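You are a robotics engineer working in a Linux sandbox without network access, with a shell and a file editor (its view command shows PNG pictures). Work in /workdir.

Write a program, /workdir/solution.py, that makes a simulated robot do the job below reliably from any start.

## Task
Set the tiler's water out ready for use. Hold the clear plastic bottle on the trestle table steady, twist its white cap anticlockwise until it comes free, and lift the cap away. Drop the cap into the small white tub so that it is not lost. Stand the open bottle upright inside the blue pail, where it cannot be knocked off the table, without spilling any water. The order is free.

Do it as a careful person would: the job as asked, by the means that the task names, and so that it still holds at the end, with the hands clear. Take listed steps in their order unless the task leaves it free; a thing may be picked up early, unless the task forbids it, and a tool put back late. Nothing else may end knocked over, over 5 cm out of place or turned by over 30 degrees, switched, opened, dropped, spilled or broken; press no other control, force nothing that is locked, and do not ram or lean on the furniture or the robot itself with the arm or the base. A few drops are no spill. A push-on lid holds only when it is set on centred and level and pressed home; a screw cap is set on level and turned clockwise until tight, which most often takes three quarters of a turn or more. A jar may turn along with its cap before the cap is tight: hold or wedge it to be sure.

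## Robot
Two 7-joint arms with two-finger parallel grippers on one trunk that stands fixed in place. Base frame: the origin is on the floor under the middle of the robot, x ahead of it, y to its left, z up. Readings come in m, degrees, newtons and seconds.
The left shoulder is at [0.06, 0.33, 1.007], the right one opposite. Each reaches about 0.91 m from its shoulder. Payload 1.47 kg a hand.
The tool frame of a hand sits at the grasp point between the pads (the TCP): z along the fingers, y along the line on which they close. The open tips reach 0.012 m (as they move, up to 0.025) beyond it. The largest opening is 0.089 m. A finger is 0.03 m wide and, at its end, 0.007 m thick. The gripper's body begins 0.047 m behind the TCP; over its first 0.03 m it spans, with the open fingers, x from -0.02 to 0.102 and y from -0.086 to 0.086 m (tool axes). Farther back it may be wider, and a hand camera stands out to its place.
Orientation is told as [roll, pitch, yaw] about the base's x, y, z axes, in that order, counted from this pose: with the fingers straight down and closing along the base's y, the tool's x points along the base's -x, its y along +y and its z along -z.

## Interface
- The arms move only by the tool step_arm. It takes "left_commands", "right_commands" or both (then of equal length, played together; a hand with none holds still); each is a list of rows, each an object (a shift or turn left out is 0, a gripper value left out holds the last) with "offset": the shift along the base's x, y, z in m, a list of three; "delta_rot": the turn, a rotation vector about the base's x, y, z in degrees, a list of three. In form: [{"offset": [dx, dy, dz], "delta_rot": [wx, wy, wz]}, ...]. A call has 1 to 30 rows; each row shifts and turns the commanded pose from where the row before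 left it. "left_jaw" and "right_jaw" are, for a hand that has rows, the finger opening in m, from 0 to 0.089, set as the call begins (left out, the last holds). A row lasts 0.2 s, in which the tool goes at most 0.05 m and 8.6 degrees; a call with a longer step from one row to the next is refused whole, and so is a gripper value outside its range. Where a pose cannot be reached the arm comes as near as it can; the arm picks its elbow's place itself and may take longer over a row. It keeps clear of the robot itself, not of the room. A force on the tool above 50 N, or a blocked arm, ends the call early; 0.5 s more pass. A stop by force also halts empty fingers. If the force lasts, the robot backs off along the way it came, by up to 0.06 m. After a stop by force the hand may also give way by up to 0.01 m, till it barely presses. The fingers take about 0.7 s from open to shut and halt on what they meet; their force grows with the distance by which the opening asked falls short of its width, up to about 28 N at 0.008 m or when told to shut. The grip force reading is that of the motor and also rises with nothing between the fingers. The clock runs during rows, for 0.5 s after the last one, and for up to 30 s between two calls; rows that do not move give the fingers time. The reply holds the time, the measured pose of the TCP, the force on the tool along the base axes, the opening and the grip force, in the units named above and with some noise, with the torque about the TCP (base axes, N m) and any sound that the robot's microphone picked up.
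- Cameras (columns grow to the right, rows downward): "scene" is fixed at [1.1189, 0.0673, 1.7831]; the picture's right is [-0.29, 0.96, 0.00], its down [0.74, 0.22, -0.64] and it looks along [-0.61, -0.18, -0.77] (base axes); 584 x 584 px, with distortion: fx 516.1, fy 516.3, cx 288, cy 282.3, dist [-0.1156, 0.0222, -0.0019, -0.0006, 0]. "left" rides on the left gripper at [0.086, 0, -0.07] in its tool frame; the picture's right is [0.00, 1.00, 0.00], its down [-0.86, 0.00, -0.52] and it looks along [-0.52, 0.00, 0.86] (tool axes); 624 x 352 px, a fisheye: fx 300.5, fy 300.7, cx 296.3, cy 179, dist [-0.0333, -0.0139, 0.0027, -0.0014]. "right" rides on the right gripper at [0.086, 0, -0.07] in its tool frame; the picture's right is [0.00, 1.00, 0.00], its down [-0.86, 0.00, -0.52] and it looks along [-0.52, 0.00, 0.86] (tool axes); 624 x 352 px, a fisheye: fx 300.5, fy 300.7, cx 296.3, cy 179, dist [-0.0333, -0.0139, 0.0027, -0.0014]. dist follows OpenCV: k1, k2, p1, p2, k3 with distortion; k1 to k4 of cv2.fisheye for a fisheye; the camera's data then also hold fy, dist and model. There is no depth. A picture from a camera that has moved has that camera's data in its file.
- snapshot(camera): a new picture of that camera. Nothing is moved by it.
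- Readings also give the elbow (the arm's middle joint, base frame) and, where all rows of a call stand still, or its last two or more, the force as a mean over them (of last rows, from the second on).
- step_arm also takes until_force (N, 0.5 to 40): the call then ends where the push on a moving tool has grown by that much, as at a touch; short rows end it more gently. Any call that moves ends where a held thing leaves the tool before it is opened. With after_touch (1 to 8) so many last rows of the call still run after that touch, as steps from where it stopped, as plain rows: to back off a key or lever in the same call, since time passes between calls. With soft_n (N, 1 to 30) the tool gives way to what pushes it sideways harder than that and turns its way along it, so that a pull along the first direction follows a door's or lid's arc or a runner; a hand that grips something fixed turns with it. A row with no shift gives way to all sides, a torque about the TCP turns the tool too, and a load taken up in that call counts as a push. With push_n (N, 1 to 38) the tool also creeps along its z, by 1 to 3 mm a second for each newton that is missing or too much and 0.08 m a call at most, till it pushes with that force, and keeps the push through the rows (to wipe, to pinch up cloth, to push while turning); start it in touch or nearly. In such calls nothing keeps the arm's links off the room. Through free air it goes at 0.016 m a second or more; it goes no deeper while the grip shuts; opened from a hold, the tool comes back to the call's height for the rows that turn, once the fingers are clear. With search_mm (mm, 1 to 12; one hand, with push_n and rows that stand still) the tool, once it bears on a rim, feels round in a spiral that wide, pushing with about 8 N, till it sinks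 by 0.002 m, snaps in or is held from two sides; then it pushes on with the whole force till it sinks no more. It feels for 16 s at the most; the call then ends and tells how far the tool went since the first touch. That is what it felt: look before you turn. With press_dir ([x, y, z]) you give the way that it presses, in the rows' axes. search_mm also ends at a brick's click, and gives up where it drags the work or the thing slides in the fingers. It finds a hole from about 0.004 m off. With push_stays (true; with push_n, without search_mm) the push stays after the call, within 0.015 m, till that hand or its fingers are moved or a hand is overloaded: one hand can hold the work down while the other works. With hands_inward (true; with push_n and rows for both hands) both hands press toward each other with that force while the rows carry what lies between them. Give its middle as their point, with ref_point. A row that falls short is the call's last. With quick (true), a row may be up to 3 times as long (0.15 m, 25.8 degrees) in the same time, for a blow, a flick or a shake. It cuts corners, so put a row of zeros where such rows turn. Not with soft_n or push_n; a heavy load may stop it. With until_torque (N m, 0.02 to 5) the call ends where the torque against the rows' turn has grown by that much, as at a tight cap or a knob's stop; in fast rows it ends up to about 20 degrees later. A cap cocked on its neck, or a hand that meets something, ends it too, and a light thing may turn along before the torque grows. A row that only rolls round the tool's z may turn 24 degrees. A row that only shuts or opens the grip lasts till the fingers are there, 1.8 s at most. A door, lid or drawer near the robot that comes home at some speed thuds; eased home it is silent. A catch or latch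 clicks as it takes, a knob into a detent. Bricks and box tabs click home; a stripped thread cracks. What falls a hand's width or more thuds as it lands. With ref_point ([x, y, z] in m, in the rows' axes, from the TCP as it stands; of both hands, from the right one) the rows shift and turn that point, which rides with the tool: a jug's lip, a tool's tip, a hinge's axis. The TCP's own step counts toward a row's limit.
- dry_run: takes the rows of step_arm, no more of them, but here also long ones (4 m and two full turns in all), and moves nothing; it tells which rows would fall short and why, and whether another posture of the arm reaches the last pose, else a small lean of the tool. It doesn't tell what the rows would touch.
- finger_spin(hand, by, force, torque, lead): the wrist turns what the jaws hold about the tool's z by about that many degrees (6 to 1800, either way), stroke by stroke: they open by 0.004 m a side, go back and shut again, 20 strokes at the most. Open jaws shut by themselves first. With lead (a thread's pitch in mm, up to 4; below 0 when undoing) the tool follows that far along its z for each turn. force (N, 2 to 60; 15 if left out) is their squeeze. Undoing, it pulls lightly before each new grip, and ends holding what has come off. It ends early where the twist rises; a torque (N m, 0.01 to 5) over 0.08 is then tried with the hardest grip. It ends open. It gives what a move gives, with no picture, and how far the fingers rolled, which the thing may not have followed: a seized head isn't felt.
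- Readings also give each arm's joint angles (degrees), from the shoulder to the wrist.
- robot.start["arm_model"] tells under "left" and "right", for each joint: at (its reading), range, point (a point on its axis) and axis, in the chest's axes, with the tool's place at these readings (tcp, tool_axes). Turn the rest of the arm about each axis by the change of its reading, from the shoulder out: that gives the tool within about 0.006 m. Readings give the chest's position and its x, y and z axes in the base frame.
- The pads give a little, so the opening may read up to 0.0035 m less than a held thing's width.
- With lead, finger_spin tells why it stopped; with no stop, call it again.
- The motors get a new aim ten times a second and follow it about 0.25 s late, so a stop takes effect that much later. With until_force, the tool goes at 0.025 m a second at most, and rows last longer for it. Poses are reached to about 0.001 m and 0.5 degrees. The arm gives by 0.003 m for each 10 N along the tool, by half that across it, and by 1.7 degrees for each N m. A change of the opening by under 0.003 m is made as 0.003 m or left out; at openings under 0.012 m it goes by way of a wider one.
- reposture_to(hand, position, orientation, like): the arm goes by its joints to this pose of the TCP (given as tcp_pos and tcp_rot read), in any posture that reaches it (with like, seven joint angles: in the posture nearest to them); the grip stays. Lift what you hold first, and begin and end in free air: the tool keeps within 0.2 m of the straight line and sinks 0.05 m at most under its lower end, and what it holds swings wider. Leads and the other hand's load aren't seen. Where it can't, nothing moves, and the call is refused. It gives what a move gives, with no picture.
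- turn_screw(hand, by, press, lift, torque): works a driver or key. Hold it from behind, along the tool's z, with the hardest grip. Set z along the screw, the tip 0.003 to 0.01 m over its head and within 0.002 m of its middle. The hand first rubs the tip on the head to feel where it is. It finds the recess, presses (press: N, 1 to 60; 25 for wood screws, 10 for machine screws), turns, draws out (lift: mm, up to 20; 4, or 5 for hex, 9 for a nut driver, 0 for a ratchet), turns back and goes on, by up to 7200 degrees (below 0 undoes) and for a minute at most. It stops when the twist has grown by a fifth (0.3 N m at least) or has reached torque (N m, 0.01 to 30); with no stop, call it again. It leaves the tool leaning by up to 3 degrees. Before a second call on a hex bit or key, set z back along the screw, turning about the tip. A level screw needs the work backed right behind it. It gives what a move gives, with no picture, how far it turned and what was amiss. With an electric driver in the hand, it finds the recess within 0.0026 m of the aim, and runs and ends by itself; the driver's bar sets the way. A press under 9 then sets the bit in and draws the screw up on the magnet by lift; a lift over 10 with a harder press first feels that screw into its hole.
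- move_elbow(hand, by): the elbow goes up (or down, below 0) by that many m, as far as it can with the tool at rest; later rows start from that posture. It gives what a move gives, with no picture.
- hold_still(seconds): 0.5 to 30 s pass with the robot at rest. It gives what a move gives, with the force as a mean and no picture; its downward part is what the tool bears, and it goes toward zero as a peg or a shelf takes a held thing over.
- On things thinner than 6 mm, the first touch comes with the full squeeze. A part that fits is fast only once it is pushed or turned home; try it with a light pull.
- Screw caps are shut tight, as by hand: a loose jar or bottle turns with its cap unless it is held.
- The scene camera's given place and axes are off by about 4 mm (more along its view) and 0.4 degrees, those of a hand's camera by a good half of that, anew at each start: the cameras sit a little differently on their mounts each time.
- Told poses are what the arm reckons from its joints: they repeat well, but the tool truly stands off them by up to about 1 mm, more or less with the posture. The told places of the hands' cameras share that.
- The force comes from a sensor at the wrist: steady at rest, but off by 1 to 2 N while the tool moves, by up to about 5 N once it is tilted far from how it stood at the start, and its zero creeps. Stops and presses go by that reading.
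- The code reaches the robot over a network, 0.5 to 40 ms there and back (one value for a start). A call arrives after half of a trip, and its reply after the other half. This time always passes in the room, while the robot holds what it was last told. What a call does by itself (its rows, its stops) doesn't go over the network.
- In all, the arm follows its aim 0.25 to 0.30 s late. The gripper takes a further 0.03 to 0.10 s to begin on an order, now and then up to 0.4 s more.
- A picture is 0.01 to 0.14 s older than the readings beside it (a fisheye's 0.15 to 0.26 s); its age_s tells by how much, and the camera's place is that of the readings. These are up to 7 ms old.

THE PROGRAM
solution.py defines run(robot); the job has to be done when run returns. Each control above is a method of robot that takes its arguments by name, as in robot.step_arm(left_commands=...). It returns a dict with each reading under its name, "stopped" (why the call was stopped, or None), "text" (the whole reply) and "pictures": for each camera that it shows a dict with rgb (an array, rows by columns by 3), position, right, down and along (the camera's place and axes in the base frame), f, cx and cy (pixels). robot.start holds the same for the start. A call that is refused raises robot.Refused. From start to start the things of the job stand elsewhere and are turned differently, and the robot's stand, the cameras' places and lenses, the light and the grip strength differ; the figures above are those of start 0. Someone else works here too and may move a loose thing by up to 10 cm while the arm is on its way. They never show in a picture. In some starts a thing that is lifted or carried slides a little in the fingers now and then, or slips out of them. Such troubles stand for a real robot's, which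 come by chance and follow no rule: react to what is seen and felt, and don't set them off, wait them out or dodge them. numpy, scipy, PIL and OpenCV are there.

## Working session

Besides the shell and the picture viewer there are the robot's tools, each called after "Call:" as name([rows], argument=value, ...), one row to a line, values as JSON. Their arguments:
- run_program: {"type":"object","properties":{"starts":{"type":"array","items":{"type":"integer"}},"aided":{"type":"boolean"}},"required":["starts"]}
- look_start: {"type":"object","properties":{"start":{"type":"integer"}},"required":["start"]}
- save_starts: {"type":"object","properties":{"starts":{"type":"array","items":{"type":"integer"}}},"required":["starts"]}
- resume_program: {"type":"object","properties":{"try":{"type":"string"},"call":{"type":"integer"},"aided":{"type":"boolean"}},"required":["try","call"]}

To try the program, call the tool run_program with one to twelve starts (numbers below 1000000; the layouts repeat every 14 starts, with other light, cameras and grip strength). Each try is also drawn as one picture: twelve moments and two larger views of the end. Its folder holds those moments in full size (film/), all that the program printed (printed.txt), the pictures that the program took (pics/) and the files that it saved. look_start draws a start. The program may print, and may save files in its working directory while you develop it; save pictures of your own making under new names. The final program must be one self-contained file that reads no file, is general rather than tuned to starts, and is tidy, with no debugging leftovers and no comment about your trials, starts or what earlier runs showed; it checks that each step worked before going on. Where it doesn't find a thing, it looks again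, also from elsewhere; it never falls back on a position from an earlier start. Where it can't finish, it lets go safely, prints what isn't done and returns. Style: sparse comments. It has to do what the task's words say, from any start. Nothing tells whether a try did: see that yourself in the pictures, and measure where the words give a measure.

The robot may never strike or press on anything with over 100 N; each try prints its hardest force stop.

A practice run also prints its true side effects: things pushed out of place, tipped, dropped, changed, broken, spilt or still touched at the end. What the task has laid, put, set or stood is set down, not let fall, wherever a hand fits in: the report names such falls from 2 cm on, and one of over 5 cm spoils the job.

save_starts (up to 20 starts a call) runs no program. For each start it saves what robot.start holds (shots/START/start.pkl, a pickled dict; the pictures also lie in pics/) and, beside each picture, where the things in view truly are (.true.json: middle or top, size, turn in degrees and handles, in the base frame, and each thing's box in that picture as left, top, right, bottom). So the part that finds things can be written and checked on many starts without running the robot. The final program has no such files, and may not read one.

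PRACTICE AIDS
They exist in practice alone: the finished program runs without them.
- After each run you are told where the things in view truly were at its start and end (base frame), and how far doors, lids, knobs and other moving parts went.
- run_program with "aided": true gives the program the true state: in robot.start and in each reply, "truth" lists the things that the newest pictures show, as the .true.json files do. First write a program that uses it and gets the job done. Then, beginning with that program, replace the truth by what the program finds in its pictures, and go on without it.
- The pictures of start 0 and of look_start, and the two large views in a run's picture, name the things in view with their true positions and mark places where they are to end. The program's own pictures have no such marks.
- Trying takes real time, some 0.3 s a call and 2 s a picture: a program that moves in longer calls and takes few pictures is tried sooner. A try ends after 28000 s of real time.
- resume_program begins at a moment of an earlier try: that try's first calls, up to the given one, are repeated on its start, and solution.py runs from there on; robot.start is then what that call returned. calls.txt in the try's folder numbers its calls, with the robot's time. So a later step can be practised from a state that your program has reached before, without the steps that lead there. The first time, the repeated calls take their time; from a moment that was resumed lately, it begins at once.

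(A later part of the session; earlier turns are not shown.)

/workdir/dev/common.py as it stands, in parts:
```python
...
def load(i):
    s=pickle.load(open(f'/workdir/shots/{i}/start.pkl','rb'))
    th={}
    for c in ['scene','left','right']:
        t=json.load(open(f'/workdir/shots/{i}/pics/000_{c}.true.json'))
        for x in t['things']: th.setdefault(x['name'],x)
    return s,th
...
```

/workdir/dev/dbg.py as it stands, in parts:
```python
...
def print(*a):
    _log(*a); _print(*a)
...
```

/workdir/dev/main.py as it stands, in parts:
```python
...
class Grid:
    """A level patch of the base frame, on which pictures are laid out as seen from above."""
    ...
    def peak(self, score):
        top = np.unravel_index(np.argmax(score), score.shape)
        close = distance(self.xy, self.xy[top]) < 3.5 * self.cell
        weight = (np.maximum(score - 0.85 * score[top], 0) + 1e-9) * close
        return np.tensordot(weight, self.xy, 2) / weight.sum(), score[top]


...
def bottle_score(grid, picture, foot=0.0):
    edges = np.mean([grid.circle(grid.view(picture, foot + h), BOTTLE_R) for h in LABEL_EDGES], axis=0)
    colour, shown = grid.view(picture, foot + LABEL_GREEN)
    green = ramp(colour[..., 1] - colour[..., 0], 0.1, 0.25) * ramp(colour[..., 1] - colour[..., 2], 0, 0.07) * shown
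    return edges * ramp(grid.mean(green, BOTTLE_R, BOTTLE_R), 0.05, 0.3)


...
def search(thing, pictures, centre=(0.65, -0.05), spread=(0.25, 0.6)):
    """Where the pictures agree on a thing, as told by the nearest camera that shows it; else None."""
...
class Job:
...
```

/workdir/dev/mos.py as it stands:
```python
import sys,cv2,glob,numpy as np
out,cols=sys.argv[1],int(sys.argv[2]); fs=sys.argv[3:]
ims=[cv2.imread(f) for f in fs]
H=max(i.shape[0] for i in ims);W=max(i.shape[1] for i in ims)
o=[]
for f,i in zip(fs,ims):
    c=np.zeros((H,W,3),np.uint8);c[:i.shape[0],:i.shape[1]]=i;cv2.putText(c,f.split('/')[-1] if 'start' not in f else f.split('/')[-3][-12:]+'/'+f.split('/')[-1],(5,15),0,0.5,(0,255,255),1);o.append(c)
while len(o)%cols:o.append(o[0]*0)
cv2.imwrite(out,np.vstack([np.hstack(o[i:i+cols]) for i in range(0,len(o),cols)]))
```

View /workdir/runs/025_start111/film.png

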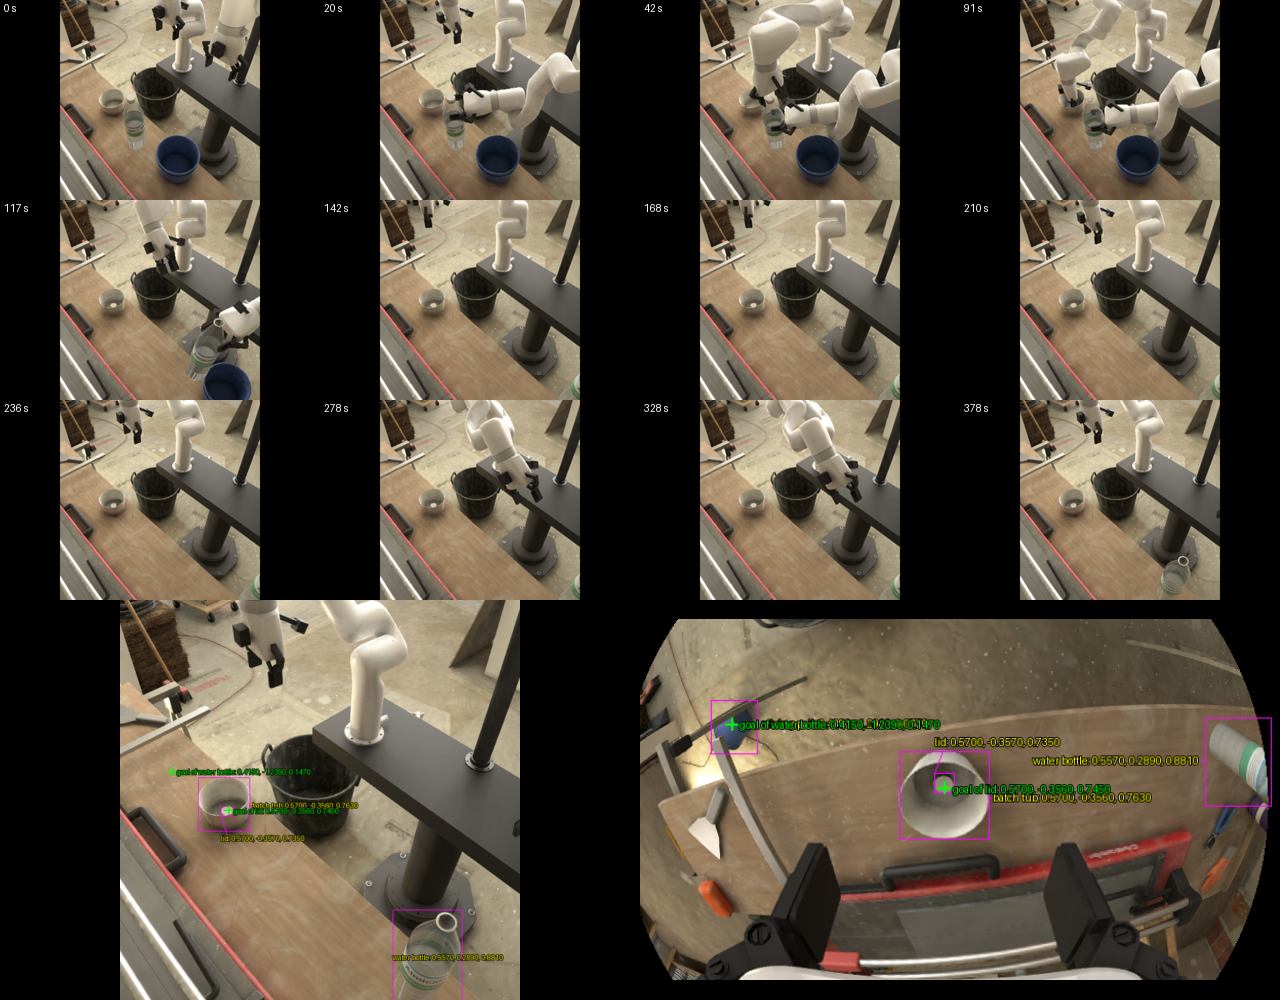

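```bash
cd /workdir/runs/025_start111; ls; ls film pics | head -120; head -110 calls.txt | cut -c1-230
```

```text
calls.txt
film
film.png
pics
printed.txt
solution.py
film:
00_0s.png
01_20s.png
02_42s.png
03_91s.png
04_117s.png
05_142s.png
06_168s.png
07_210s.png
08_236s.png
09_278s.png
10_328s.png
11_378s.png

pics:
000_left.json
000_left.png
000_right.json
000_right.png
000_scene.json
000_scene.png
004_right.json
004_right.png
009_left.json
009_left.png
010_scene.json
010_scene.png
012_left.json
012_left.png
015_right.json
015_right.png
019_left.json
019_left.png
022_left.json
022_left.png
026_left.json
026_left.png
034_right.json
034_right.png
037_right.json
037_right.png
041_right.json
041_right.png
052_right.json
052_right.png
055_right.json
055_right.png
062_right.json
062_right.png
075_right.json
075_right.png
080_right.json
080_right.png
084_right.json
084_right.png
089_right.json
089_right.png
092_right.json
092_right.png
096_scene.json
096_scene.png
098_left.json
098_left.png
101_right.json
101_right.png
104_right.json
104_right.png
108_right.json
108_right.png
115_right.json
115_right.png
118_right.json
118_right.png
122_scene.json
122_scene.png
124_left.json
124_left.png
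127_right.json
127_right.png
130_right.json
130_right.png
134_right.json
134_right.png
140_right.json
140_right.png
144_right.json
144_right.png
147_scene.json
147_scene.png
149_left.json
149_left.png
152_right.json
152_right.png
155_right.json
155_right.png
158_right.json
158_right.png
165_right.json
165_right.png
168_right.json
168_right.png
172_scene.json
172_scene.png
174_left.json
174_left.png
177_right.json
177_right.png
180_right.json
180_right.png
183_right.json
183_right.png
190_right.json
190_right.png
193_right.json
193_right.png
197_scene.json
197_scene.png
199_left.json
199_left.png
202_right.json
1 1.8 s step_arm
2 3.0 s step_arm
3 4.0 s hold_still
4 4.0 s snapshot
5 5.2 s step_arm
6 6.4 s step_arm
7 7.4 s hold_still
8 7.4 s snapshot
9 7.5 s snapshot
10 8.5 s hold_still
11 8.6 s snapshot
12 9.3 s step_arm
13 10.3 s hold_still
14 10.3 s snapshot
15 14.9 s reposture_to
16 15.9 s hold_still
17 15.9 s snapshot
18 17.5 s step_arm
19 18.5 s hold_still
20 18.5 s snapshot
21 20.5 s step_arm
22 21.5 s hold_still
23 21.5 s snapshot
24 25.7 s step_arm
25 26.7 s hold_still
26 28.6 s step_arm
27 30.0 s step_arm
28 31.0 s hold_still
29 31.0 s snapshot
30 33.2 s step_arm
31 34.2 s hold_still
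32 34.2 s snapshot
33 37.2 s step_arm
34 38.2 s hold_still
35 38.2 s snapshot
36 39.8 s step_arm
37 40.6 s step_arm
38 42.2 s step_arm
39 75.3 s finger_spin
40 77.5 s step_arm
41 82.3 s step_arm
42 83.3 s hold_still
43 83.3 s snapshot
44 85.3 s step_arm
45 86.3 s hold_still
46 86.3 s snapshot
47 91.1 s step_arm
48 92.4 s step_arm
49 93.8 s step_arm
50 94.6 s step_arm
51 95.6 s hold_still
52 95.6 s snapshot
53 96.5 s step_arm
54 98.3 s step_arm
55 100.1 s step_arm
56 101.6 s step_arm
57 105.2 s step_arm
58 106.6 s step_arm
59 110.3 s step_arm
60 112.2 s step_arm
61 113.2 s hold_still
62 113.2 s snapshot
63 115.3 s step_arm
64 116.5 s step_arm
65 117.5 s hold_still
66 117.5 s snapshot
67 119.7 s step_arm
68 120.9 s step_arm
69 121.9 s hold_still
70 121.9 s snapshot
71 124.1 s step_arm
72 125.2 s step_arm
73 126.2 s hold_still
74 126.2 s snapshot
75 127.6 s step_arm
76 128.6 s hold_still
77 128.6 s snapshot
78 132.6 s step_arm
79 133.7 s step_arm
80 133.7 s snapshot
81 134.8 s hold_still
82 134.8 s snapshot
83 135.5 s step_arm
84 136.5 s hold_still
85 136.5 s snapshot
86 138.7 s step_arm
87 139.7 s hold_still
88 139.7 s snapshot
89 142.0 s step_arm
90 143.0 s hold_still
91 143.0 s snapshot
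92 145.0 s step_arm
93 146.2 s step_arm
94 146.9 s step_arm
95 149.9 s step_arm
96 150.9 s hold_still
97 150.9 s snapshot
98 152.2 s step_arm
99 153.3 s hold_still
100 153.3 s snapshot
101 157.4 s step_arm
102 158.6 s step_arm
103 158.6 s snapshot
104 159.6 s hold_still
105 159.6 s snapshot
106 160.4 s step_arm
107 161.4 s hold_still
108 161.4 s snapshot
109 163.4 s step_arm
110 164.4 s hold_still
```

```bash
cd /workdir/runs/025_start111; python3 ../../dev/mos.py /workdir/dev/m111.png 2 pics/062_right.png pics/075_right.png pics/080_right.png pics/084_right.png pics/089_right.png pics/092_right.png pics/098_left.png pics/101_right.png; for f in 075 080 084 089 092; do python3 -c "
import json;d=json.load(open('pics/${f}_right.json'));print('$f',{k:d[k] for k in d if k in('position','along','age_s')})"; done; python3 -c "
import json;d=json.load(open('pics/098_left.json'));print(d)"
```

```text
075 {'position': [0.3364, -0.1811, 1.1541], 'along': [0.6811, 0.4139, -0.604], 'age_s': 0.245}
080 {'position': [0.3551, -0.099, 1.154], 'along': [0.6288, 0.4902, -0.6037], 'age_s': 0.229}
084 {'position': [0.367, -0.0139, 1.1543], 'along': [0.5652, 0.5595, -0.6064], 'age_s': 0.233}
089 {'position': [0.3716, 0.0769, 1.1549], 'along': [0.5114, 0.6084, -0.6068], 'age_s': 0.227}
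092 {'position': [0.3748, 0.1115, 1.245], 'along': [0.5114, 0.4351, -0.741], 'age_s': 0.244}
{'position': [0.4334, 0.4513, 1.1691], 'right': [-0.2591, -0.9659, 0.0003], 'down': [-0.6091, 0.1631, -0.7762], 'along': [0.7496, -0.2013, -0.6305], 'f': 300.5, 'cx': 296.3, 'cy': 179.0, 'fy': 300.7, 'dist': [-0.0333, -0.0139, 0.0027, -0.0014], 'model': 'fisheye', 'age_s': 0.242}
```

View /workdir/dev/m111.png

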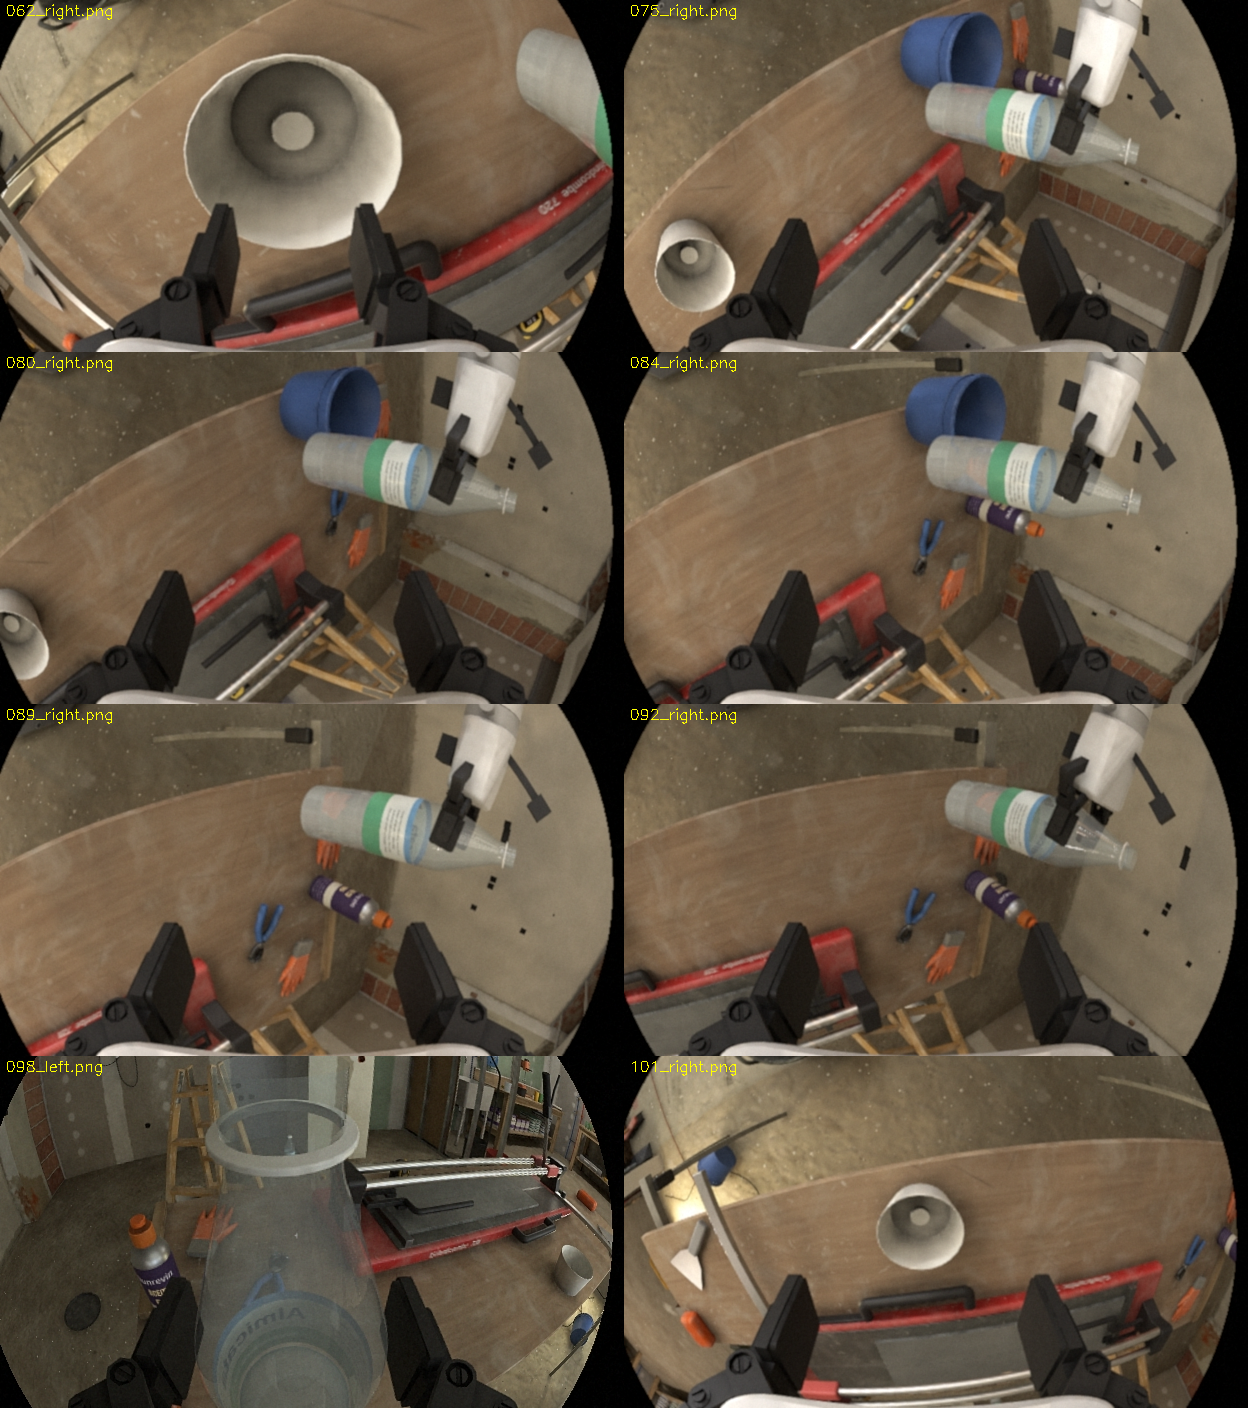

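View /workdir/runs/025_start111/film/04_117s.png

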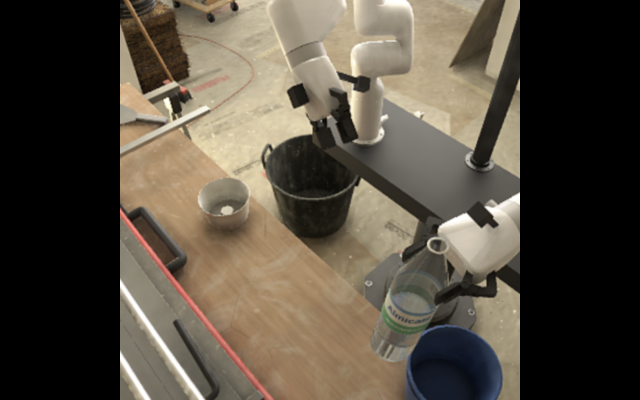

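```bash
cd /workdir/dev; cat common.py; cat dbg.py; cat build.sh; cat slides.py
```

```text
import pickle, json, numpy as np, cv2
def load(i):
    s=pickle.load(open(f'/workdir/shots/{i}/start.pkl','rb'))
    th={}
    for c in ['scene','left','right']:
        t=json.load(open(f'/workdir/shots/{i}/pics/000_{c}.true.json'))
        for x in t['things']: th.setdefault(x['name'],x)
    return s,th
def project(p,P):
    P=np.asarray(P,float)-p['position']
    x,y,z=P@p['right'],P@p['down'],P@p['along']
    d=p['dist']
    if p['model']=='fisheye':
        r=np.hypot(x,y)+1e-12; t=np.arctan2(r,z); t2=t*t
        s=t*(1+t2*(d[0]+t2*(d[1]+t2*(d[2]+t2*d[3]))))/r
        u,v=x*s,y*s
    else:
        x=x/z;y=y/z;r2=x*x+y*y;k=1+r2*(d[0]+r2*(d[1]+r2*d[4]))
        u=x*k+2*d[2]*x*y+d[3]*(r2+2*x*x); v=y*k+d[2]*(r2+2*y*y)+2*d[3]*x*y
    return np.stack([p['f']*u+p['cx'],p['fy']*v+p['cy']],-1)
def loadpic(path):
    p=json.load(open(path[:-4]+'.json'))
    for k in ['position','right','down','along','dist']: p[k]=np.array(p[k])
    p['rgb']=cv2.imread(path)[:,:,::-1].copy()
    return p
def plane_view(p,c,half=0.07,z0=0.70,z1=1.07,res=0.0005):
    c=np.array([c[0],c[1],0.]); d=c-p['position']; d[2]=0; d/=np.linalg.norm(d); s=np.array([d[1],-d[0],0])
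    a=np.arange(-half,half,res); z=np.arange(z1,z0,-res)
    P=c+a[None,:,None]*s+z[:,None,None]*np.array([0,0,1.])
    uv=project(p,P).astype(np.float32)
    return cv2.remap(p['rgb'],uv[...,0],uv[...,1],cv2.INTER_CUBIC)


# ---- development wrapper
import json as _json, sys as _sys
_run, _search = run, search
_T = {}
_print = print
def _log(*a):
    with open("log.txt", "a") as f: _print(*a, file=f)
def print(*a):
    _log(*a); _print(*a)
_NAMES = {"bottle": "water bottle", "tub": "batch tub", "pail": "mixing pail", "cap": "lid"}
np.set_printoptions(precision=4, suppress=True, linewidth=200)
def _who():
    f = _sys._getframe(2); names = []
    while f:
        if isinstance(f.f_locals.get("self"), Job) and f.f_code.co_name not in ("work", "<listcomp>"): names.append(f.f_code.co_name)
        f = f.f_back
    return ">".join(names[::-1])
_MODES = {}
_S = {}
_Z = [{"offset": [0, 0, 0]}]
def _sabotage(s, name, k, who):
    if "mode" not in _S:
        _S["mode"] = _MODES.get(int(round(abs(s.start["left_tcp_pos"][0]) * 1e4))); _log("MODE", _S["mode"])
    m = _S["mode"]
    if m and m[0] == "cap" and name == "step_arm" and who == "drop_cap":
        _S["mode"] = None
        n = int(round(m[1] * len(k["right_commands"])))
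        if n: s.r.step_arm(right_commands=k["right_commands"][:n])
        s.r.step_arm(right_commands=_Z * 2, right_jaw=0.045)
        r = s.r.step_arm(right_commands=_Z * 3, right_jaw=0)
        return {**r, "stopped": "the held thing left the tool"}
    if m and m[0] == "belief" and name == m[1] and who.startswith(m[2]):
        _S["mode"] = None
        j = _S["job"]; j.places[m[3]] = j.places[m[3]] + m[4]; _log("   BELIEF", m[3], j.places[m[3]])
    if m and m[0] == "arm" and name == "hold_still" and who.endswith("watch_pail"):
        _S["mode"] = None
        s.r.step_arm(left_commands=[{"offset": [m[1] / 8, m[2] / 8, 0]}] * 8)
    if m and m[0] == "fail" and name == "snapshot" and who.endswith(m[1]):
        raise Setback("sabotage")
class _Proxy:
    def __init__(s, r): s.r = r; s.start = r.start; s.Refused = r.Refused; s.n = 0; s.note(r.start)
    def note(s, r):
        for t in r.get("truth") or []:
            o = _T.get(t["name"]); _T[t["name"]] = t
            if o and t["name"] in _NAMES.values() and distance(o["centre"], t["centre"]) > 0.006: _log("      TRUE", t["name"], o["centre"], "->", t["centre"], "tilt", t.get("tilt"))
    def __getattr__(s, name):
        def f(**k):
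            r = _sabotage(s, name, k, _who())
            if r is None: r = getattr(s.r, name)(**k)
            s.n += 1; s.note(r)
            if name in ("snapshot", "hold_still"):
                if name == "snapshot": _log(f"  #{s.n} snap {k['camera']}")
                return r
            h = k.get("hand") or ("left" if "left_commands" in k else "right"); o = "right" if h == "left" else "left"
            _log(f"#{s.n} t={r['time']} {_who()} {name if name != 'step_arm' else ''} {h[0]} {r[h+'_tcp_pos']} {r[h+'_tcp_rot']} F{r[h+'_contact_force']} w{r[h+'_width']} g{r[h+'_grip_force']} q{[round(a) for a in r[h+'_joint angles']]} | F{r[o+'_contact_force']} g{r[o+'_grip_force']}" + (f" STOP {r['stopped'][:110]}" if r["stopped"] else "") + (f" ROLLED {r['fingers rolled']} {r['strokes']}" if "strokes" in r else "") + (f" HEARD {r['heard']}" if r.get("heard") else ""))
            return r
        return f
def search(thing, pictures, *a):
    best = []
    def score(g, p):
        s = thing.score(g, p); best.append(s); return s
    place = _search(thing._replace(score=score), pictures, *a)
    t = _T.get(_NAMES[thing.name])
    _log(f"    see {thing.name} {place} max {[round(float(s.max()), 2) for s in best]}" + (f" err {np.round((place - t['centre'][:2]) * 1000, 1)}" if t and place is not None else ""))
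    return place
_Job = Job
def run(robot):
    jobs = []
    init = Job.__init__
    def spy(self, r): init(self, r); jobs.append(self); _S['job'] = self
    Job.__init__ = spy
    try: _run(_Proxy(robot))
    except KeyboardInterrupt: pass
    j = jobs[0]; _log("edge", j.edge, "cal", j.left.camera_shift * 1000, j.right.camera_shift * 1000)
#!/bin/bash
# usage: build.sh '{start: mode}'
cd /workdir/dev; M="${1:-dict()}"
python - "$M" <<'P'
import sys,pickle
M={int(round(abs(pickle.load(open(f'/workdir/shots/{i}/start.pkl','rb'))["left_tcp_pos"][0])*1e4)):m for i,m in eval(sys.argv[1]).items()}
assert len(M)==len(eval(sys.argv[1]))
open('/workdir/solution.py','w').write(open('main.py').read()+open('dbg.py').read().replace('_MODES = {}','_MODES = '+repr(M)))
P
python -m pyflakes main.py 2>/dev/null; python -c "import ast;ast.parse(open('/workdir/solution.py').read())"
import sys,re,numpy as np
for f in sys.argv[1:]:
    lid=bot=None; o=[];b=[]
    for l in open(f):
        m=re.match(r'\s+TRUE (lid|water bottle) .* -> \[(.*)\] tilt (\S+)',l)
        if m:
            v=np.array(eval(m.group(2)))
            if m.group(1)=='lid': lid=v
            else: bot=v; tilt=m.group(3)
            continue
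        m=re.match(r'#\d+ t=\S+ (\S*) .*?([lr]) \[(.*?)\]',l)
        if m:
            p=np.array(eval(m.group(3)))
            if m.group(2)=='r' and lid is not None and m.group(1) in('unscrew','drop_cap'): o.append(round((lid[2]-p[2])*1000))
            if m.group(2)=='l' and bot is not None and re.search('carry|set_down',m.group(1)): b.append(f"{m.group(1).split('>')[0][:2]}{m.group(1).split('>')[-1][:1]}{round((bot[2]-p[2])*1000+19)}/{tilt}")
            lid=bot=None
    print(f.split('/')[1],o,' '.join(b))
```

```bash
cd /workdir/dev; cat > t20.py <<'E'
import sys, json, numpy as np
from PIL import Image
import main as m
def load(p):
    d=json.load(open(p+'.json')); d['rgb']=np.array(Image.open(p+'.png').convert('RGB'))
    for k in('position','right','down','along'): d[k]=np.array(d[k])
    return d
R='/workdir/runs/025_start111/pics/'
for name,c in (('075_right',(0.568,0.119)),('080_right',(0.56,0.2)),('084_right',(0.55,0.29)),('089_right',(0.53,0.38))):
    p=load(R+name)
    print(name,'pail',m.search(m.PAIL,[p],np.array(c),0.13))
    g=m.Grid(np.array(c),0.1,0.002)
    res=[]
    for foot in np.arange(0.08,0.2,0.005):
        pl,s=g.peak(m.bottle_score(g,p,foot))
        res.append((round(s,2),round(foot,3),pl.round(3)))
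    print(sorted(res,key=lambda r:-r[0])[:4])
E
python3 t20.py
```

```text
075_right pail [0.54627987 0.22269727]
[(np.float32(0.41), np.float64(0.115), array([0.581, 0.122])), (np.float32(0.41), np.float64(0.12), array([0.574, 0.114])), (np.float32(0.39), np.float64(0.11), array([0.586, 0.13 ])), (np.float32(0.38), np.float64(0.125), array([0.567, 0.107]))]
080_right pail [0.52017197 0.32732638]
[(np.float32(0.38), np.float64(0.115), array([0.558, 0.234])), (np.float32(0.37), np.float64(0.11), array([0.563, 0.242])), (np.float32(0.37), np.float64(0.12), array([0.553, 0.226])), (np.float32(0.35), np.float64(0.105), array([0.568, 0.25 ]))]
084_right pail None
[(np.float32(0.33), np.float64(0.115), array([0.532, 0.34 ])), (np.float32(0.32), np.float64(0.11), array([0.536, 0.348])), (np.float32(0.32), np.float64(0.12), array([0.528, 0.332])), (np.float32(0.31), np.float64(0.105), array([0.54 , 0.357]))]
089_right pail None
[(np.float32(0.33), np.float64(0.11), array([0.507, 0.451])), (np.float32(0.33), np.float64(0.12), array([0.499, 0.434])), (np.float32(0.32), np.float64(0.115), array([0.503, 0.443])), (np.float32(0.31), np.float64(0.08), array([0.502, 0.428]))]
```

```bash
cd /workdir; cp dev/main.py dev/main_v025.py; dev/build.sh; cat >> solution.py <<'E'
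_wp = Job.watch_pail
def _stop(self):
    _wp(self); raise KeyboardInterrupt
Job.watch_pail = _stop
E
python3 dev/slides.py runs/024_*/log.txt runs/02[0-3]_*/log.txt | cut -c1-200
```

```text
024_start28 [-13, -13, -13, -13, -13, -43] brc-5/0 brc-6/0 brs-5/0 stc-5/0 stc-5/0 sts-5/0 sts-5/0
024_start29 [-15, -14, -11, -10, -11, -43] brc-1/0 brc0/0 brs0/0 drc0/0 drc-1/0 drs0/0 stc-8/0 stc-7/0 sts-8/0 sts-7/0
024_start30 [-12, -12, -12, -12, -12, -44] brc0/0 brc-1/0 brs0/0 drc0/0 drc0/0 drs0/0 stc0/0 stc-1/0 sts0/0 sts0/0
024_start31 [-14, -14, -13, -13, -13, -43] brc-1/0 brc-1/1 brs-1/1 stc-1/0 stc-1/0 sts-1/0 sts-1/0
024_start32 [-13, -13, -13, -13, -13, -43] brc1/0 brc1/1 brs1/1 drc0/0 drc0/0 drs1/0 stc1/0 stc1/0 sts1/0 sts1/0
024_start33 [-12, -11, -12, -12, -11, -43] brc0/0 brc0/1 brs0/0 stc-5/1 stc-20/3 sts-20/3
024_start34 [-12, -12, -12, -12, -13, -43] brc2/0 brc1/0 brs1/0 stc1/0 stc-4/1 sts-4/0 sts-3/0
024_start35 [-12, -13, -12, -13, -13, -43] stc-34/2 stc-33/2 sts-38/2 sts-45/2
024_start36 [-12, -11, -12, -12, -11, -44] stc1/0 stc1/0 sts1/0 sts2/0
024_start37 [-13, -13, -13, -13, -12, -42] stc0/0 stc-1/0 sts-1/0 sts0/0
024_start38 [-12, -12, -12, -13, -13, -43] brc0/0 brc0/0 brs1/0 stc0/0 stc1/0 sts0/0 sts1/0
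024_start39 [-8, -8, -8, -8, -8, -43] stc0/0 stc-10/2 sts-11/2 sts-11/2
021_start0 [-12, -12, -13, -13, -12, -43] brc0/0 brc0/1 brs0/0 stc0/0 stc-1/0 stc0/0 sts0/0 sts0/1
021_start1 [-13, -12, -12, -13, -13, -13, -43] brc1/0 brc0/1 brs1/0 stc0/0 stc1/0 stc0/0 sts0/0 sts1/0
021_start10 [-13, -13, -46, -10, -10, -10, -43] brc0/0 brc0/0 brs0/0 stc-3/0 stc-7/1 stc-6/1 sts-6/1 sts-6/1
021_start12 [-12, -13, -46, -10, -10, -10, -43] brc-1/0 brc-1/0 brs-1/0 stc-1/0 stc-1/0 sts-1/0 sts-1/0
021_start13 [-7, -6, -6, -7, -7, -43] stc0/0 stc-3/1 sts-3/0 stc-3/0 stc-3/0 sts-3/0 sts-2/0
021_start26 [-14, -12, -45, -9, -9, -9, -43] brc0/0 brc-1/0 brs0/0 stc-4/0 stc-6/1 stc-6/1 sts-6/1 sts-5/0
021_start3 [-12, -13, -12, -12, -12, -43] brc-1/0 brc0/0 brs0/0 stc0/0 stc0/1 sts0/1 sts0/1
021_start4 [-13, -12, -13, -12, -13, -43] brc0/0 brc0/0 brs-3/0 drc0/0 drc0/0 drs0/0 stc0/0 stc0/0 lec0/1 les0/1 les0/1
021_start5 [-12, -12, -11, -11, -12, -43] brc0/0 brc0/0 brs1/0 stc1/0 stc0/0 stc0/0 sts0/0 sts1/0
021_start8 [-9, -9, -46, -8, -8, -5, -43] stc0/0 stc-11/2 sts-10/3 sts-10/3
021_start9 [-12, -10] 
```

Call:
run_program(starts=[111], aided=true)

```text
start 111: the program ran to its end; ended at 111 s after 61 calls; force stops 0; side effects: bottle a is still touched; picture: runs/026_start111/film.png
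truly, at the start (base frame, m): water bottle middle [0.612, -0.102, 0.881], turned 89.0 degrees; lid middle [0.612, -0.102, 1.035], turned 89.0 degrees; batch tub middle [0.57, -0.356, 0.763], turned 51.0 degrees; mixing pail middle [0.568, 0.119, 0.79], turned 50.0 degrees
truly, at the end (base frame, m): water bottle middle [0.569, 0.116, 1.057], turned 105.0 degrees; lid middle [0.57, -0.355, 0.735], turned 154.0 degrees; batch tub middle [0.57, -0.356, 0.763], turned 51.0 degrees; mixing pail middle [0.568, 0.119, 0.79], turned 50.0 degrees; breaker lever middle [0.903, 0.046, 0.81], turned to -0.0 degrees (shut 0.0, open 9.0)
truly, parts that move: breaker lever turns from 0 (shut) to 9 (open) degrees: -0 at the start, -0 to -0 on the way, -0 at the end; scoring lever turns from 0 (shut) to 45 (open) degrees: -0 at the start, -0 to -0 on the way, -0 at the end; mitre guide turns from 0 (shut) to 45 (open) degrees: 0 at the start, 0 to 0 on the way, 0 at the end; scoring wheel turns from 0 (shut) to 360 (open) degrees: -0 at the start, -0 to -0 on the way, -0 at the end
```

```bash
cd /workdir; echo "== 111 aided"; grep -A14 "stand_in_pail" runs/026_start111/log.txt | cut -c1-220 | head -30; grep "take_bottle" runs/026_start111/log.txt | cut -c1-200 | tail -4; echo "== 35"; grep -B1 "take_bottle>firm_up\|stand_in_pail" runs/024_start35/log.txt | cut -c1-220 | head -50; echo "== 33"; grep -B1 "stand_in_pail" runs/024_start33/log.txt | cut -c1-220 | head -30
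```

```text
== 111 aided
#57 t=104.7 stand_in_pail>carry  l [0.6106, -0.0975, 1.0741] [1.3, 81.6, 143.5] F[-0.1, 0.4, -6.0] w0.0784 g13.4 q[36, 24, 2, 117, 0, -43, -1] | F[-0.2, 0.0, 0.4] g0.0
      TRUE water bottle [0.615, -0.102, 1.055] -> [0.57, 0.117, 1.057] tilt 1
#58 t=108.3 stand_in_pail>carry  l [0.564, 0.12, 1.0757] [-2.8, 82.2, 154.6] F[-0.1, 0.5, -6.8] w0.0784 g13.3 q[27, 2, -4, 150, 0, -54, 0] | F[-0.3, 0.1, 0.4] g0.0
#59 t=110.0 stand_in_pail>_stop>watch_pail  r [0.4341, -0.1615, 1.1049] [44.8, 0.1, -18.6] F[0.2, -0.7, 0.7] w0.0889 g0.1 q[45, -38, -30, 138, 23, 51, -156] | F[-0.1, 0.7, -6.3] g14.0
  #61 snap right
    see pail [0.565  0.1198] max [0.68] err [-3.   0.8]
edge 0.47982014653926364 cal [-1.3  1.3  2.4] [ 1.   0.3 -6.7]
#21 t=20.4 take_bottle  l [0.6108, -0.0971, 0.9848] [-1.8, 82.4, 140.5] F[-0.2, 0.6, 0.3] w0.0889 g0.1 q[37, 37, 1, 116, 0, -55, -1] | F[0.0, 0.2, 0.3] g0.0
#24 t=25.6 take_bottle  l [0.61, -0.0975, 0.9003] [0.0, 81.9, 142.2] F[-1.2, -0.6, 1.4] w0.0889 g0.4 q[37, 49, 1, 112, 0, -63, -1] | F[-0.1, 0.4, 0.3] g0.1
#26 t=28.5 take_bottle  l [0.61, -0.097, 0.9011] [1.1, 82.1, 143.2] F[-1.7, 0.1, 2.9] w0.0808 g9.8 q[37, 49, 1, 112, 0, -63, -1] | F[-0.2, 0.3, 0.2] g0.0
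#27 t=30.5 take_bottle>firm_up  l [0.6102, -0.0974, 0.9012] [1.2, 81.8, 143.3] F[-2.0, 0.7, 3.6] w0.0788 g14.4 q[37, 49, 1, 112, 0, -63, -1] | F[-0.1, 0.3, 0.1] g0.0
== 35
#26 t=28.3 take_bottle  l [0.6599, -0.1921, 0.8999] [-0.9, 81.9, 138.0] F[-0.6, 1.1, 3.1] w0.0812 g9.2 q[30, 63, 19, 84, 0, -48, -17] | F[-0.3, 0.4, 0.3] g0.0
#27 t=29.7 take_bottle>firm_up  l [0.6602, -0.1921, 0.9002] [-0.9, 82.0, 138.0] F[-0.6, 0.7, 3.3] w0.0792 g12.7 q[30, 64, 19, 84, 0, -48, -17] | F[-0.3, 0.5, 0.5] g0.0
--
      TRUE water bottle [0.664, -0.192, 0.882] -> [0.667, -0.193, 1.023] tilt 2
#57 t=103.2 stand_in_pail>carry  l [0.6594, -0.1921, 1.0756] [-4.8, 82.0, 134.0] F[-0.7, -0.6, -6.4] w0.0781 g10.7 q[31, 41, 18, 90, 8, -33, -19] | F[-0.2, 0.4, -0.2] g0.2
      TRUE water bottle [0.667, -0.193, 1.023] -> [0.634, -0.007, 1.024] tilt 2
#58 t=106.4 stand_in_pail>carry  l [0.6267, -0.0067, 1.076] [0.4, 82.1, 149.6] F[-0.5, -1.0, -5.7] w0.0781 g10.9 q[15, 19, 18, 126, 4, -47, -8] | F[0.0, 0.1, 0.2] g0.1
#59 t=108.3 stand_in_pail>watch_pail  r [0.4414, -0.254, 1.1051] [44.9, -0.2, -30.3] F[-0.8, 0.3, -0.4] w0.0889 g0.0 q[28, -41, -28, 140, 24, 53, -158] | F[-0.6, -0.8, -6.2] g11.2
--
      TRUE water bottle [0.634, -0.007, 1.023] -> [0.634, -0.007, 0.94] tilt 2
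#62 t=113.4 stand_in_pail>set_down  l [0.6268, -0.0066, 0.9973] [1.1, 82.1, 150.4] F[-0.6, -0.8, -6.4] w0.0777 g9.8 q[17, 31, 17, 126, 2, -58, -10] | F[-0.5, 0.2, -0.2] g0.0 STOP stopped in row 18 (left hand): the force 
      TRUE water bottle [0.634, -0.007, 0.94] -> [0.634, -0.007, 0.887] tilt 2
#63 t=116.4 stand_in_pail>set_down  l [0.6269, -0.0064, 0.9507] [1.0, 82.0, 150.2] F[-0.2, -0.9, -2.5] w0.0777 g9.4 q[18, 38, 16, 124, 1, -63, -10] | F[-0.7, 0.2, -0.2] g0.0 STOP stopped in row 12 (left hand): the force 
#64 t=117.2 stand_in_pail>set_down  l [0.6273, -0.0066, 0.9506] [1.1, 81.9, 150.3] F[-0.2, -1.1, -1.6] w0.0777 g10.1 q[18, 38, 16, 124, 1, -63, -10] | F[-0.4, 0.0, -0.2] g0.0
      TRUE water bottle [0.634, -0.007, 0.887] -> [0.639, -0.011, 0.885] tilt 0
#65 t=118.9 stand_in_pail>release_bottle>withdraw_left  l [0.6274, -0.0066, 0.9506] [1.2, 81.9, 150.4] F[-0.4, -0.8, 0.3] w0.0884 g0.0 q[17, 38, 16, 124, 1, -63, -10] | F[-0.5, -0.1, -0.2] g0.0
#66 t=120.5 stand_in_pail>release_bottle>withdraw_left  l [0.6242, -0.0048, 0.9832] [1.0, 81.9, 150.2] F[-0.7, -1.0, 0.2] w0.0884 g0.0 q[17, 32, 17, 126, 2, -59, -10] | F[-0.4, 0.0, -0.1] g0.0
#67 t=122.0 stand_in_pail>release_bottle>withdraw_left  l [0.5496, 0.0397, 1.0009] [1.1, 81.9, 150.3] F[-0.1, -0.9, 0.2] w0.0884 g0.1 q[14, 20, 18, 145, 1, -66, -6] | F[-0.6, 0.2, -0.2] g0.1
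#68 t=123.4 stand_in_pail>release_bottle>withdraw_left  l [0.5074, 0.0666, 1.1095] [0.6, 70.1, 150.2] F[-0.1, -0.3, 0.0] w0.0884 g0.0 q[15, -18, 10, 151, -16, -24, 15] | F[-0.5, 0.1, -0.3] g0.1
== 33
      TRUE water bottle [0.607, -0.047, 0.882] -> [0.606, -0.046, 1.05] tilt 1
#62 t=110.5 stand_in_pail>carry  l [0.6033, -0.044, 1.0743] [1.2, 81.7, 146.6] F[0.0, 0.2, -5.4] w0.0775 g14.1 q[26, 19, 10, 126, 2, -46, -4] | F[0.0, 0.1, -0.2] g0.2
      TRUE water bottle [0.606, -0.046, 1.05] -> [0.621, 0.207, 1.036] tilt 3
#63 t=114.4 stand_in_pail>carry  l [0.6189, 0.2074, 1.0746] [-1.1, 82.0, 163.8] F[0.1, -0.6, -5.6] w0.0775 g14.3 q[10, 6, -1, 145, -7, -53, 4] | F[-0.3, 0.0, -0.1] g0.1
#64 t=116.3 stand_in_pail>watch_pail  r [0.5008, -0.0779, 1.1053] [44.7, 0.2, -16.0] F[-0.1, -0.3, 0.0] w0.0887 g0.1 q[30, -14, -11, 122, 44, 52, -168] | F[-0.5, 0.0, -5.3] g13.2
--
      TRUE water bottle [0.62, 0.207, 1.036] -> [0.62, 0.207, 0.889] tilt 3
#67 t=123.9 stand_in_pail>set_down  l [0.6181, 0.2079, 0.9276] [-0.9, 82.0, 164.1] F[-0.1, 0.0, -5.4] w0.0775 g13.9 q[10, 34, 0, 141, -5, -77, 1] | F[-0.2, 0.0, -0.3] g0.1
#68 t=125.0 stand_in_pail>set_down  l [0.619, 0.2074, 0.9256] [-1.0, 82.4, 163.9] F[0.0, -0.1, -3.0] w0.0775 g14.4 q[10, 35, 0, 140, -5, -77, 1] | F[-0.1, -0.1, -0.2] g0.1 STOP stopped in row 3 (left hand): the force on 
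#69 t=125.7 stand_in_pail>set_down  l [0.6187, 0.2078, 0.9256] [-0.4, 82.5, 164.6] F[0.3, -0.4, -1.0] w0.0775 g14.0 q[10, 35, 0, 140, -5, -78, 1] | F[-0.1, -0.1, -0.1] g0.0
#70 t=126.4 stand_in_pail>set_down  l [0.6189, 0.2069, 0.9255] [-2.2, 82.4, 162.7] F[0.7, 0.3, 1.8] w0.0775 g13.6 q[11, 35, 0, 140, -5, -77, 0] | F[-0.2, -0.1, -0.2] g0.0
      TRUE water bottle [0.621, 0.207, 0.887] -> [0.629, 0.205, 0.885] tilt 0
#71 t=128.2 stand_in_pail>release_bottle>withdraw_left  l [0.6189, 0.207, 0.9255] [-1.9, 82.4, 163.1] F[-0.2, 0.0, 0.7] w0.0885 g0.0 q[11, 35, 0, 140, -5, -77, 0] | F[-0.3, 0.0, -0.2] g0.1
#72 t=130.3 stand_in_pail>release_bottle>withdraw_left  l [0.6149, 0.2082, 0.9829] [-2.0, 82.4, 163.0] F[-0.3, -0.2, 1.1] w0.0885 g0.0 q[10, 23, 0, 144, -5, -70, 1] | F[-0.4, -0.1, -0.1] g0.0
#73 t=131.8 stand_in_pail>release_bottle>withdraw_left  l [0.532, 0.2304, 1.0001] [-2.0, 82.4, 163.0] F[-0.2, -0.3, 1.1] w0.0887 g0.1 q[9, 10, -1, 162, -7, -74, 1] | F[-0.3, 0.0, -0.2] g0.1
#74 t=133.6 stand_in_pail>release_bottle>withdraw_left  l [0.4836, 0.244, 1.1098] [0.2, 69.7, 165.4] F[-0.3, -0.2, 0.8] w0.0885 g0.0 q[14, -39, -10, 165, -21, -16, 12] | F[-0.1, 0.0, -0.3] g0.1
```

```bash
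cd /workdir; diff <(head -62 runs/026_start111/calls.txt) <(head -62 runs/025_start111/calls.txt) | head -20; sed -n 52,62p runs/026_start111/calls.txt
```

```text
5,8c5,8
< 5 5.1 s step_arm
< 6 6.3 s step_arm
< 7 7.3 s hold_still
< 8 7.3 s snapshot
---
> 5 5.2 s step_arm
> 6 6.4 s step_arm
> 7 7.4 s hold_still
> 8 7.4 s snapshot
11,61c11,62
< 11 8.5 s snapshot
< 12 9.2 s step_arm
< 13 10.2 s hold_still
< 14 10.2 s snapshot
< 15 15.0 s reposture_to
< 16 16.0 s hold_still
< 17 16.0 s snapshot
< 18 17.6 s step_arm
< 19 18.6 s hold_still
52 94.8 s snapshot
53 95.8 s step_arm
54 97.5 s step_arm
55 99.4 s step_arm
56 101.0 s step_arm
57 104.7 s step_arm
58 108.3 s step_arm
59 110.0 s step_arm
60 111.0 s hold_still
61 111.0 s snapshot
```

```bash
cd /workdir; cat dev/main.py > solution.py; cat >> solution.py <<'E'

def run(robot):
    s = robot.start
    def show(r, tag):
        print(tag, r["time"], r["left_tcp_pos"], r["left_tcp_rot"], r["left_contact_force"], r["left_torque"], r["left_width"], r["left_grip_force"], r.get("stopped"), r.get("heard"))
        for t in r.get("truth") or []:
            if t["name"] in ("water bottle", "mixing pail"): print("   ", t["name"], t["centre"], t.get("tilt"))
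    show(s, "start")
    show(robot.hold_still(seconds=0.5), "still")
    for c in ("left", "right", "scene"):
        show(robot.snapshot(camera=c), c)
E
ls dev runs | head -150 | tr '\n' ' '; grep -il "crack\|broken" runs/*/printed.txt runs/*/log.txt 2>/dev/null | head; python3 dev/slides.py runs/0[01]*/log.txt 2>/dev/null| grep -E -- "[a-z]-(1[0-9]|[2-9][0-9])/" | cut -c1-200
```

```text
dev: build.sh cal.py common.py data.py dbg.py e1.py e2.py e3.py e4.py e5.py e6.py e7.py e8.py e9.py kin.py lib.py m111.png main.py main_v025.py main_v1.py mos.py slides.py stats.py t1.py t10.py t11.py t12.py t13.py t2.py t20.py t3.py t4.py t5.py t6.py t7.py t8.py t9.py vis.py  runs: 002_start0 003_start0 004_start0 005_start3 006_start0 006_start1 006_start2 006_start3 006_start4 006_start5 007_start3 008_start3 009_start3 010_start0 010_start11 010_start13 010_start3 010_start8 010_start9 011_start11 013_start16 014_start14 014_start15 014_start17 014_start18 014_start19 014_start20 014_start21 014_start22 014_start23 014_start24 014_start25 014_start27 015_start10 015_start12 015_start2 015_start26 015_start6 015_start7 015_start8 015_start9 016_start8 017_start11 017_start2 017_start26 017_start3 017_start6 017_start7 017_start8 017_start9 018_start8 019_start8 020_start8 021_start0 021_start1 021_start10 021_start12 021_start13 021_start26 021_start3 021_start4 021_start5 021_start8 021_start9 022_start9 023_start9 024_start28 024_start29 024_start30 024_start31 024_start32 024_start33 024_start34 024_start35 024_start36 024_start37 024_start38 024_start39 025_start100 025_start101 025_start102 025_start103 025_start104 025_start105 025_start106 025_start107 025_start108 025_start109 025_start110 025_start111 026_start111 runs/010_start0/printed.txt
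014_start18 [-13, -13, -11, -8, -8, -43] brc0/0 brc0/0 brs0/0 stc0/0 stc-10/1 sts-13/2 sts-13/2
014_start24 [-9, -10, -9, -10, -9, -43] brc0/0 brc-1/0 brs0/0 stc-1/0 stc-12/0 sts-11/0 sts-11/0
017_start2 [-13, -348] brc0/0 brc-22/2 stc0/0 stc0/1 sts-5/1 sts-4/0
```

Call:
resume_program(try="025_start111", call=57, aided=true)

```text
start 111: the program crashed; ended at 106 s after 2 calls; force stops 0; side effects: bottle a is still touched; picture: runs/027_start111/film.png
truly, at the start (base frame, m): water bottle middle [0.612, -0.102, 0.881], turned 89.0 degrees; lid middle [0.612, -0.102, 1.035], turned 89.0 degrees; batch tub middle [0.57, -0.356, 0.763], turned 51.0 degrees; mixing pail middle [0.568, 0.119, 0.79], turned 50.0 degrees
truly, at the end (base frame, m): water bottle middle [0.618, -0.104, 1.006], turned 96.0 degrees; lid middle [0.57, -0.357, 0.735], turned 155.0 degrees; batch tub middle [0.57, -0.356, 0.763], turned 51.0 degrees; mixing pail middle [0.568, 0.119, 0.79], turned 50.0 degrees; breaker lever middle [0.903, 0.046, 0.81], turned to -0.0 degrees (shut 0.0, open 9.0)
truly, parts that move: breaker lever turns from 0 (shut) to 9 (open) degrees: -0 at the start, -0 to -0 on the way, -0 at the end; scoring lever turns from 0 (shut) to 45 (open) degrees: -0 at the start, -0 to -0 on the way, -0 at the end; mitre guide turns from 0 (shut) to 45 (open) degrees: 0 at the start, 0 to 0 on the way, 0 at the end
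start 105.2 [0.6106, -0.0969, 1.0738] [0.2, 82.3, 142.2] [-0.2, 0.4, -6.5] [0.03, 0.07, -0.02] 0.078 10.0 None None
    water bottle [0.618, -0.104, 1.006] 1
    mixing pail [0.568, 0.119, 0.79] 0
still 106.2 [0.6107, -0.0969, 1.0741] [0.1, 82.4, 142.1] [-0.1, 0.4, -6.1] [0.05, 0.1, -0.02] 0.078 9.7 None None
    water bottle [0.618, -0.104, 1.006] 2
    mixing pail [0.568, 0.119, 0.79] 0
Traceback (most recent call last):
  File "solution.py", line 749, in run
    show(robot.snapshot(camera=c), c)
    ~~~~^^^^^^^^^^^^^^^^^^^^^^^^^^^^^
  File "solution.py", line 743, in show
    print(tag, r["time"], r["left_tcp_pos"], r["left_tcp_rot"], r["left_contact_force"], r["left_torque"], r["left_width"], r["left_grip_force"], r.get("stopped"), r.get("heard"))
               ~^^^^^^^^
KeyError: 'time'
```

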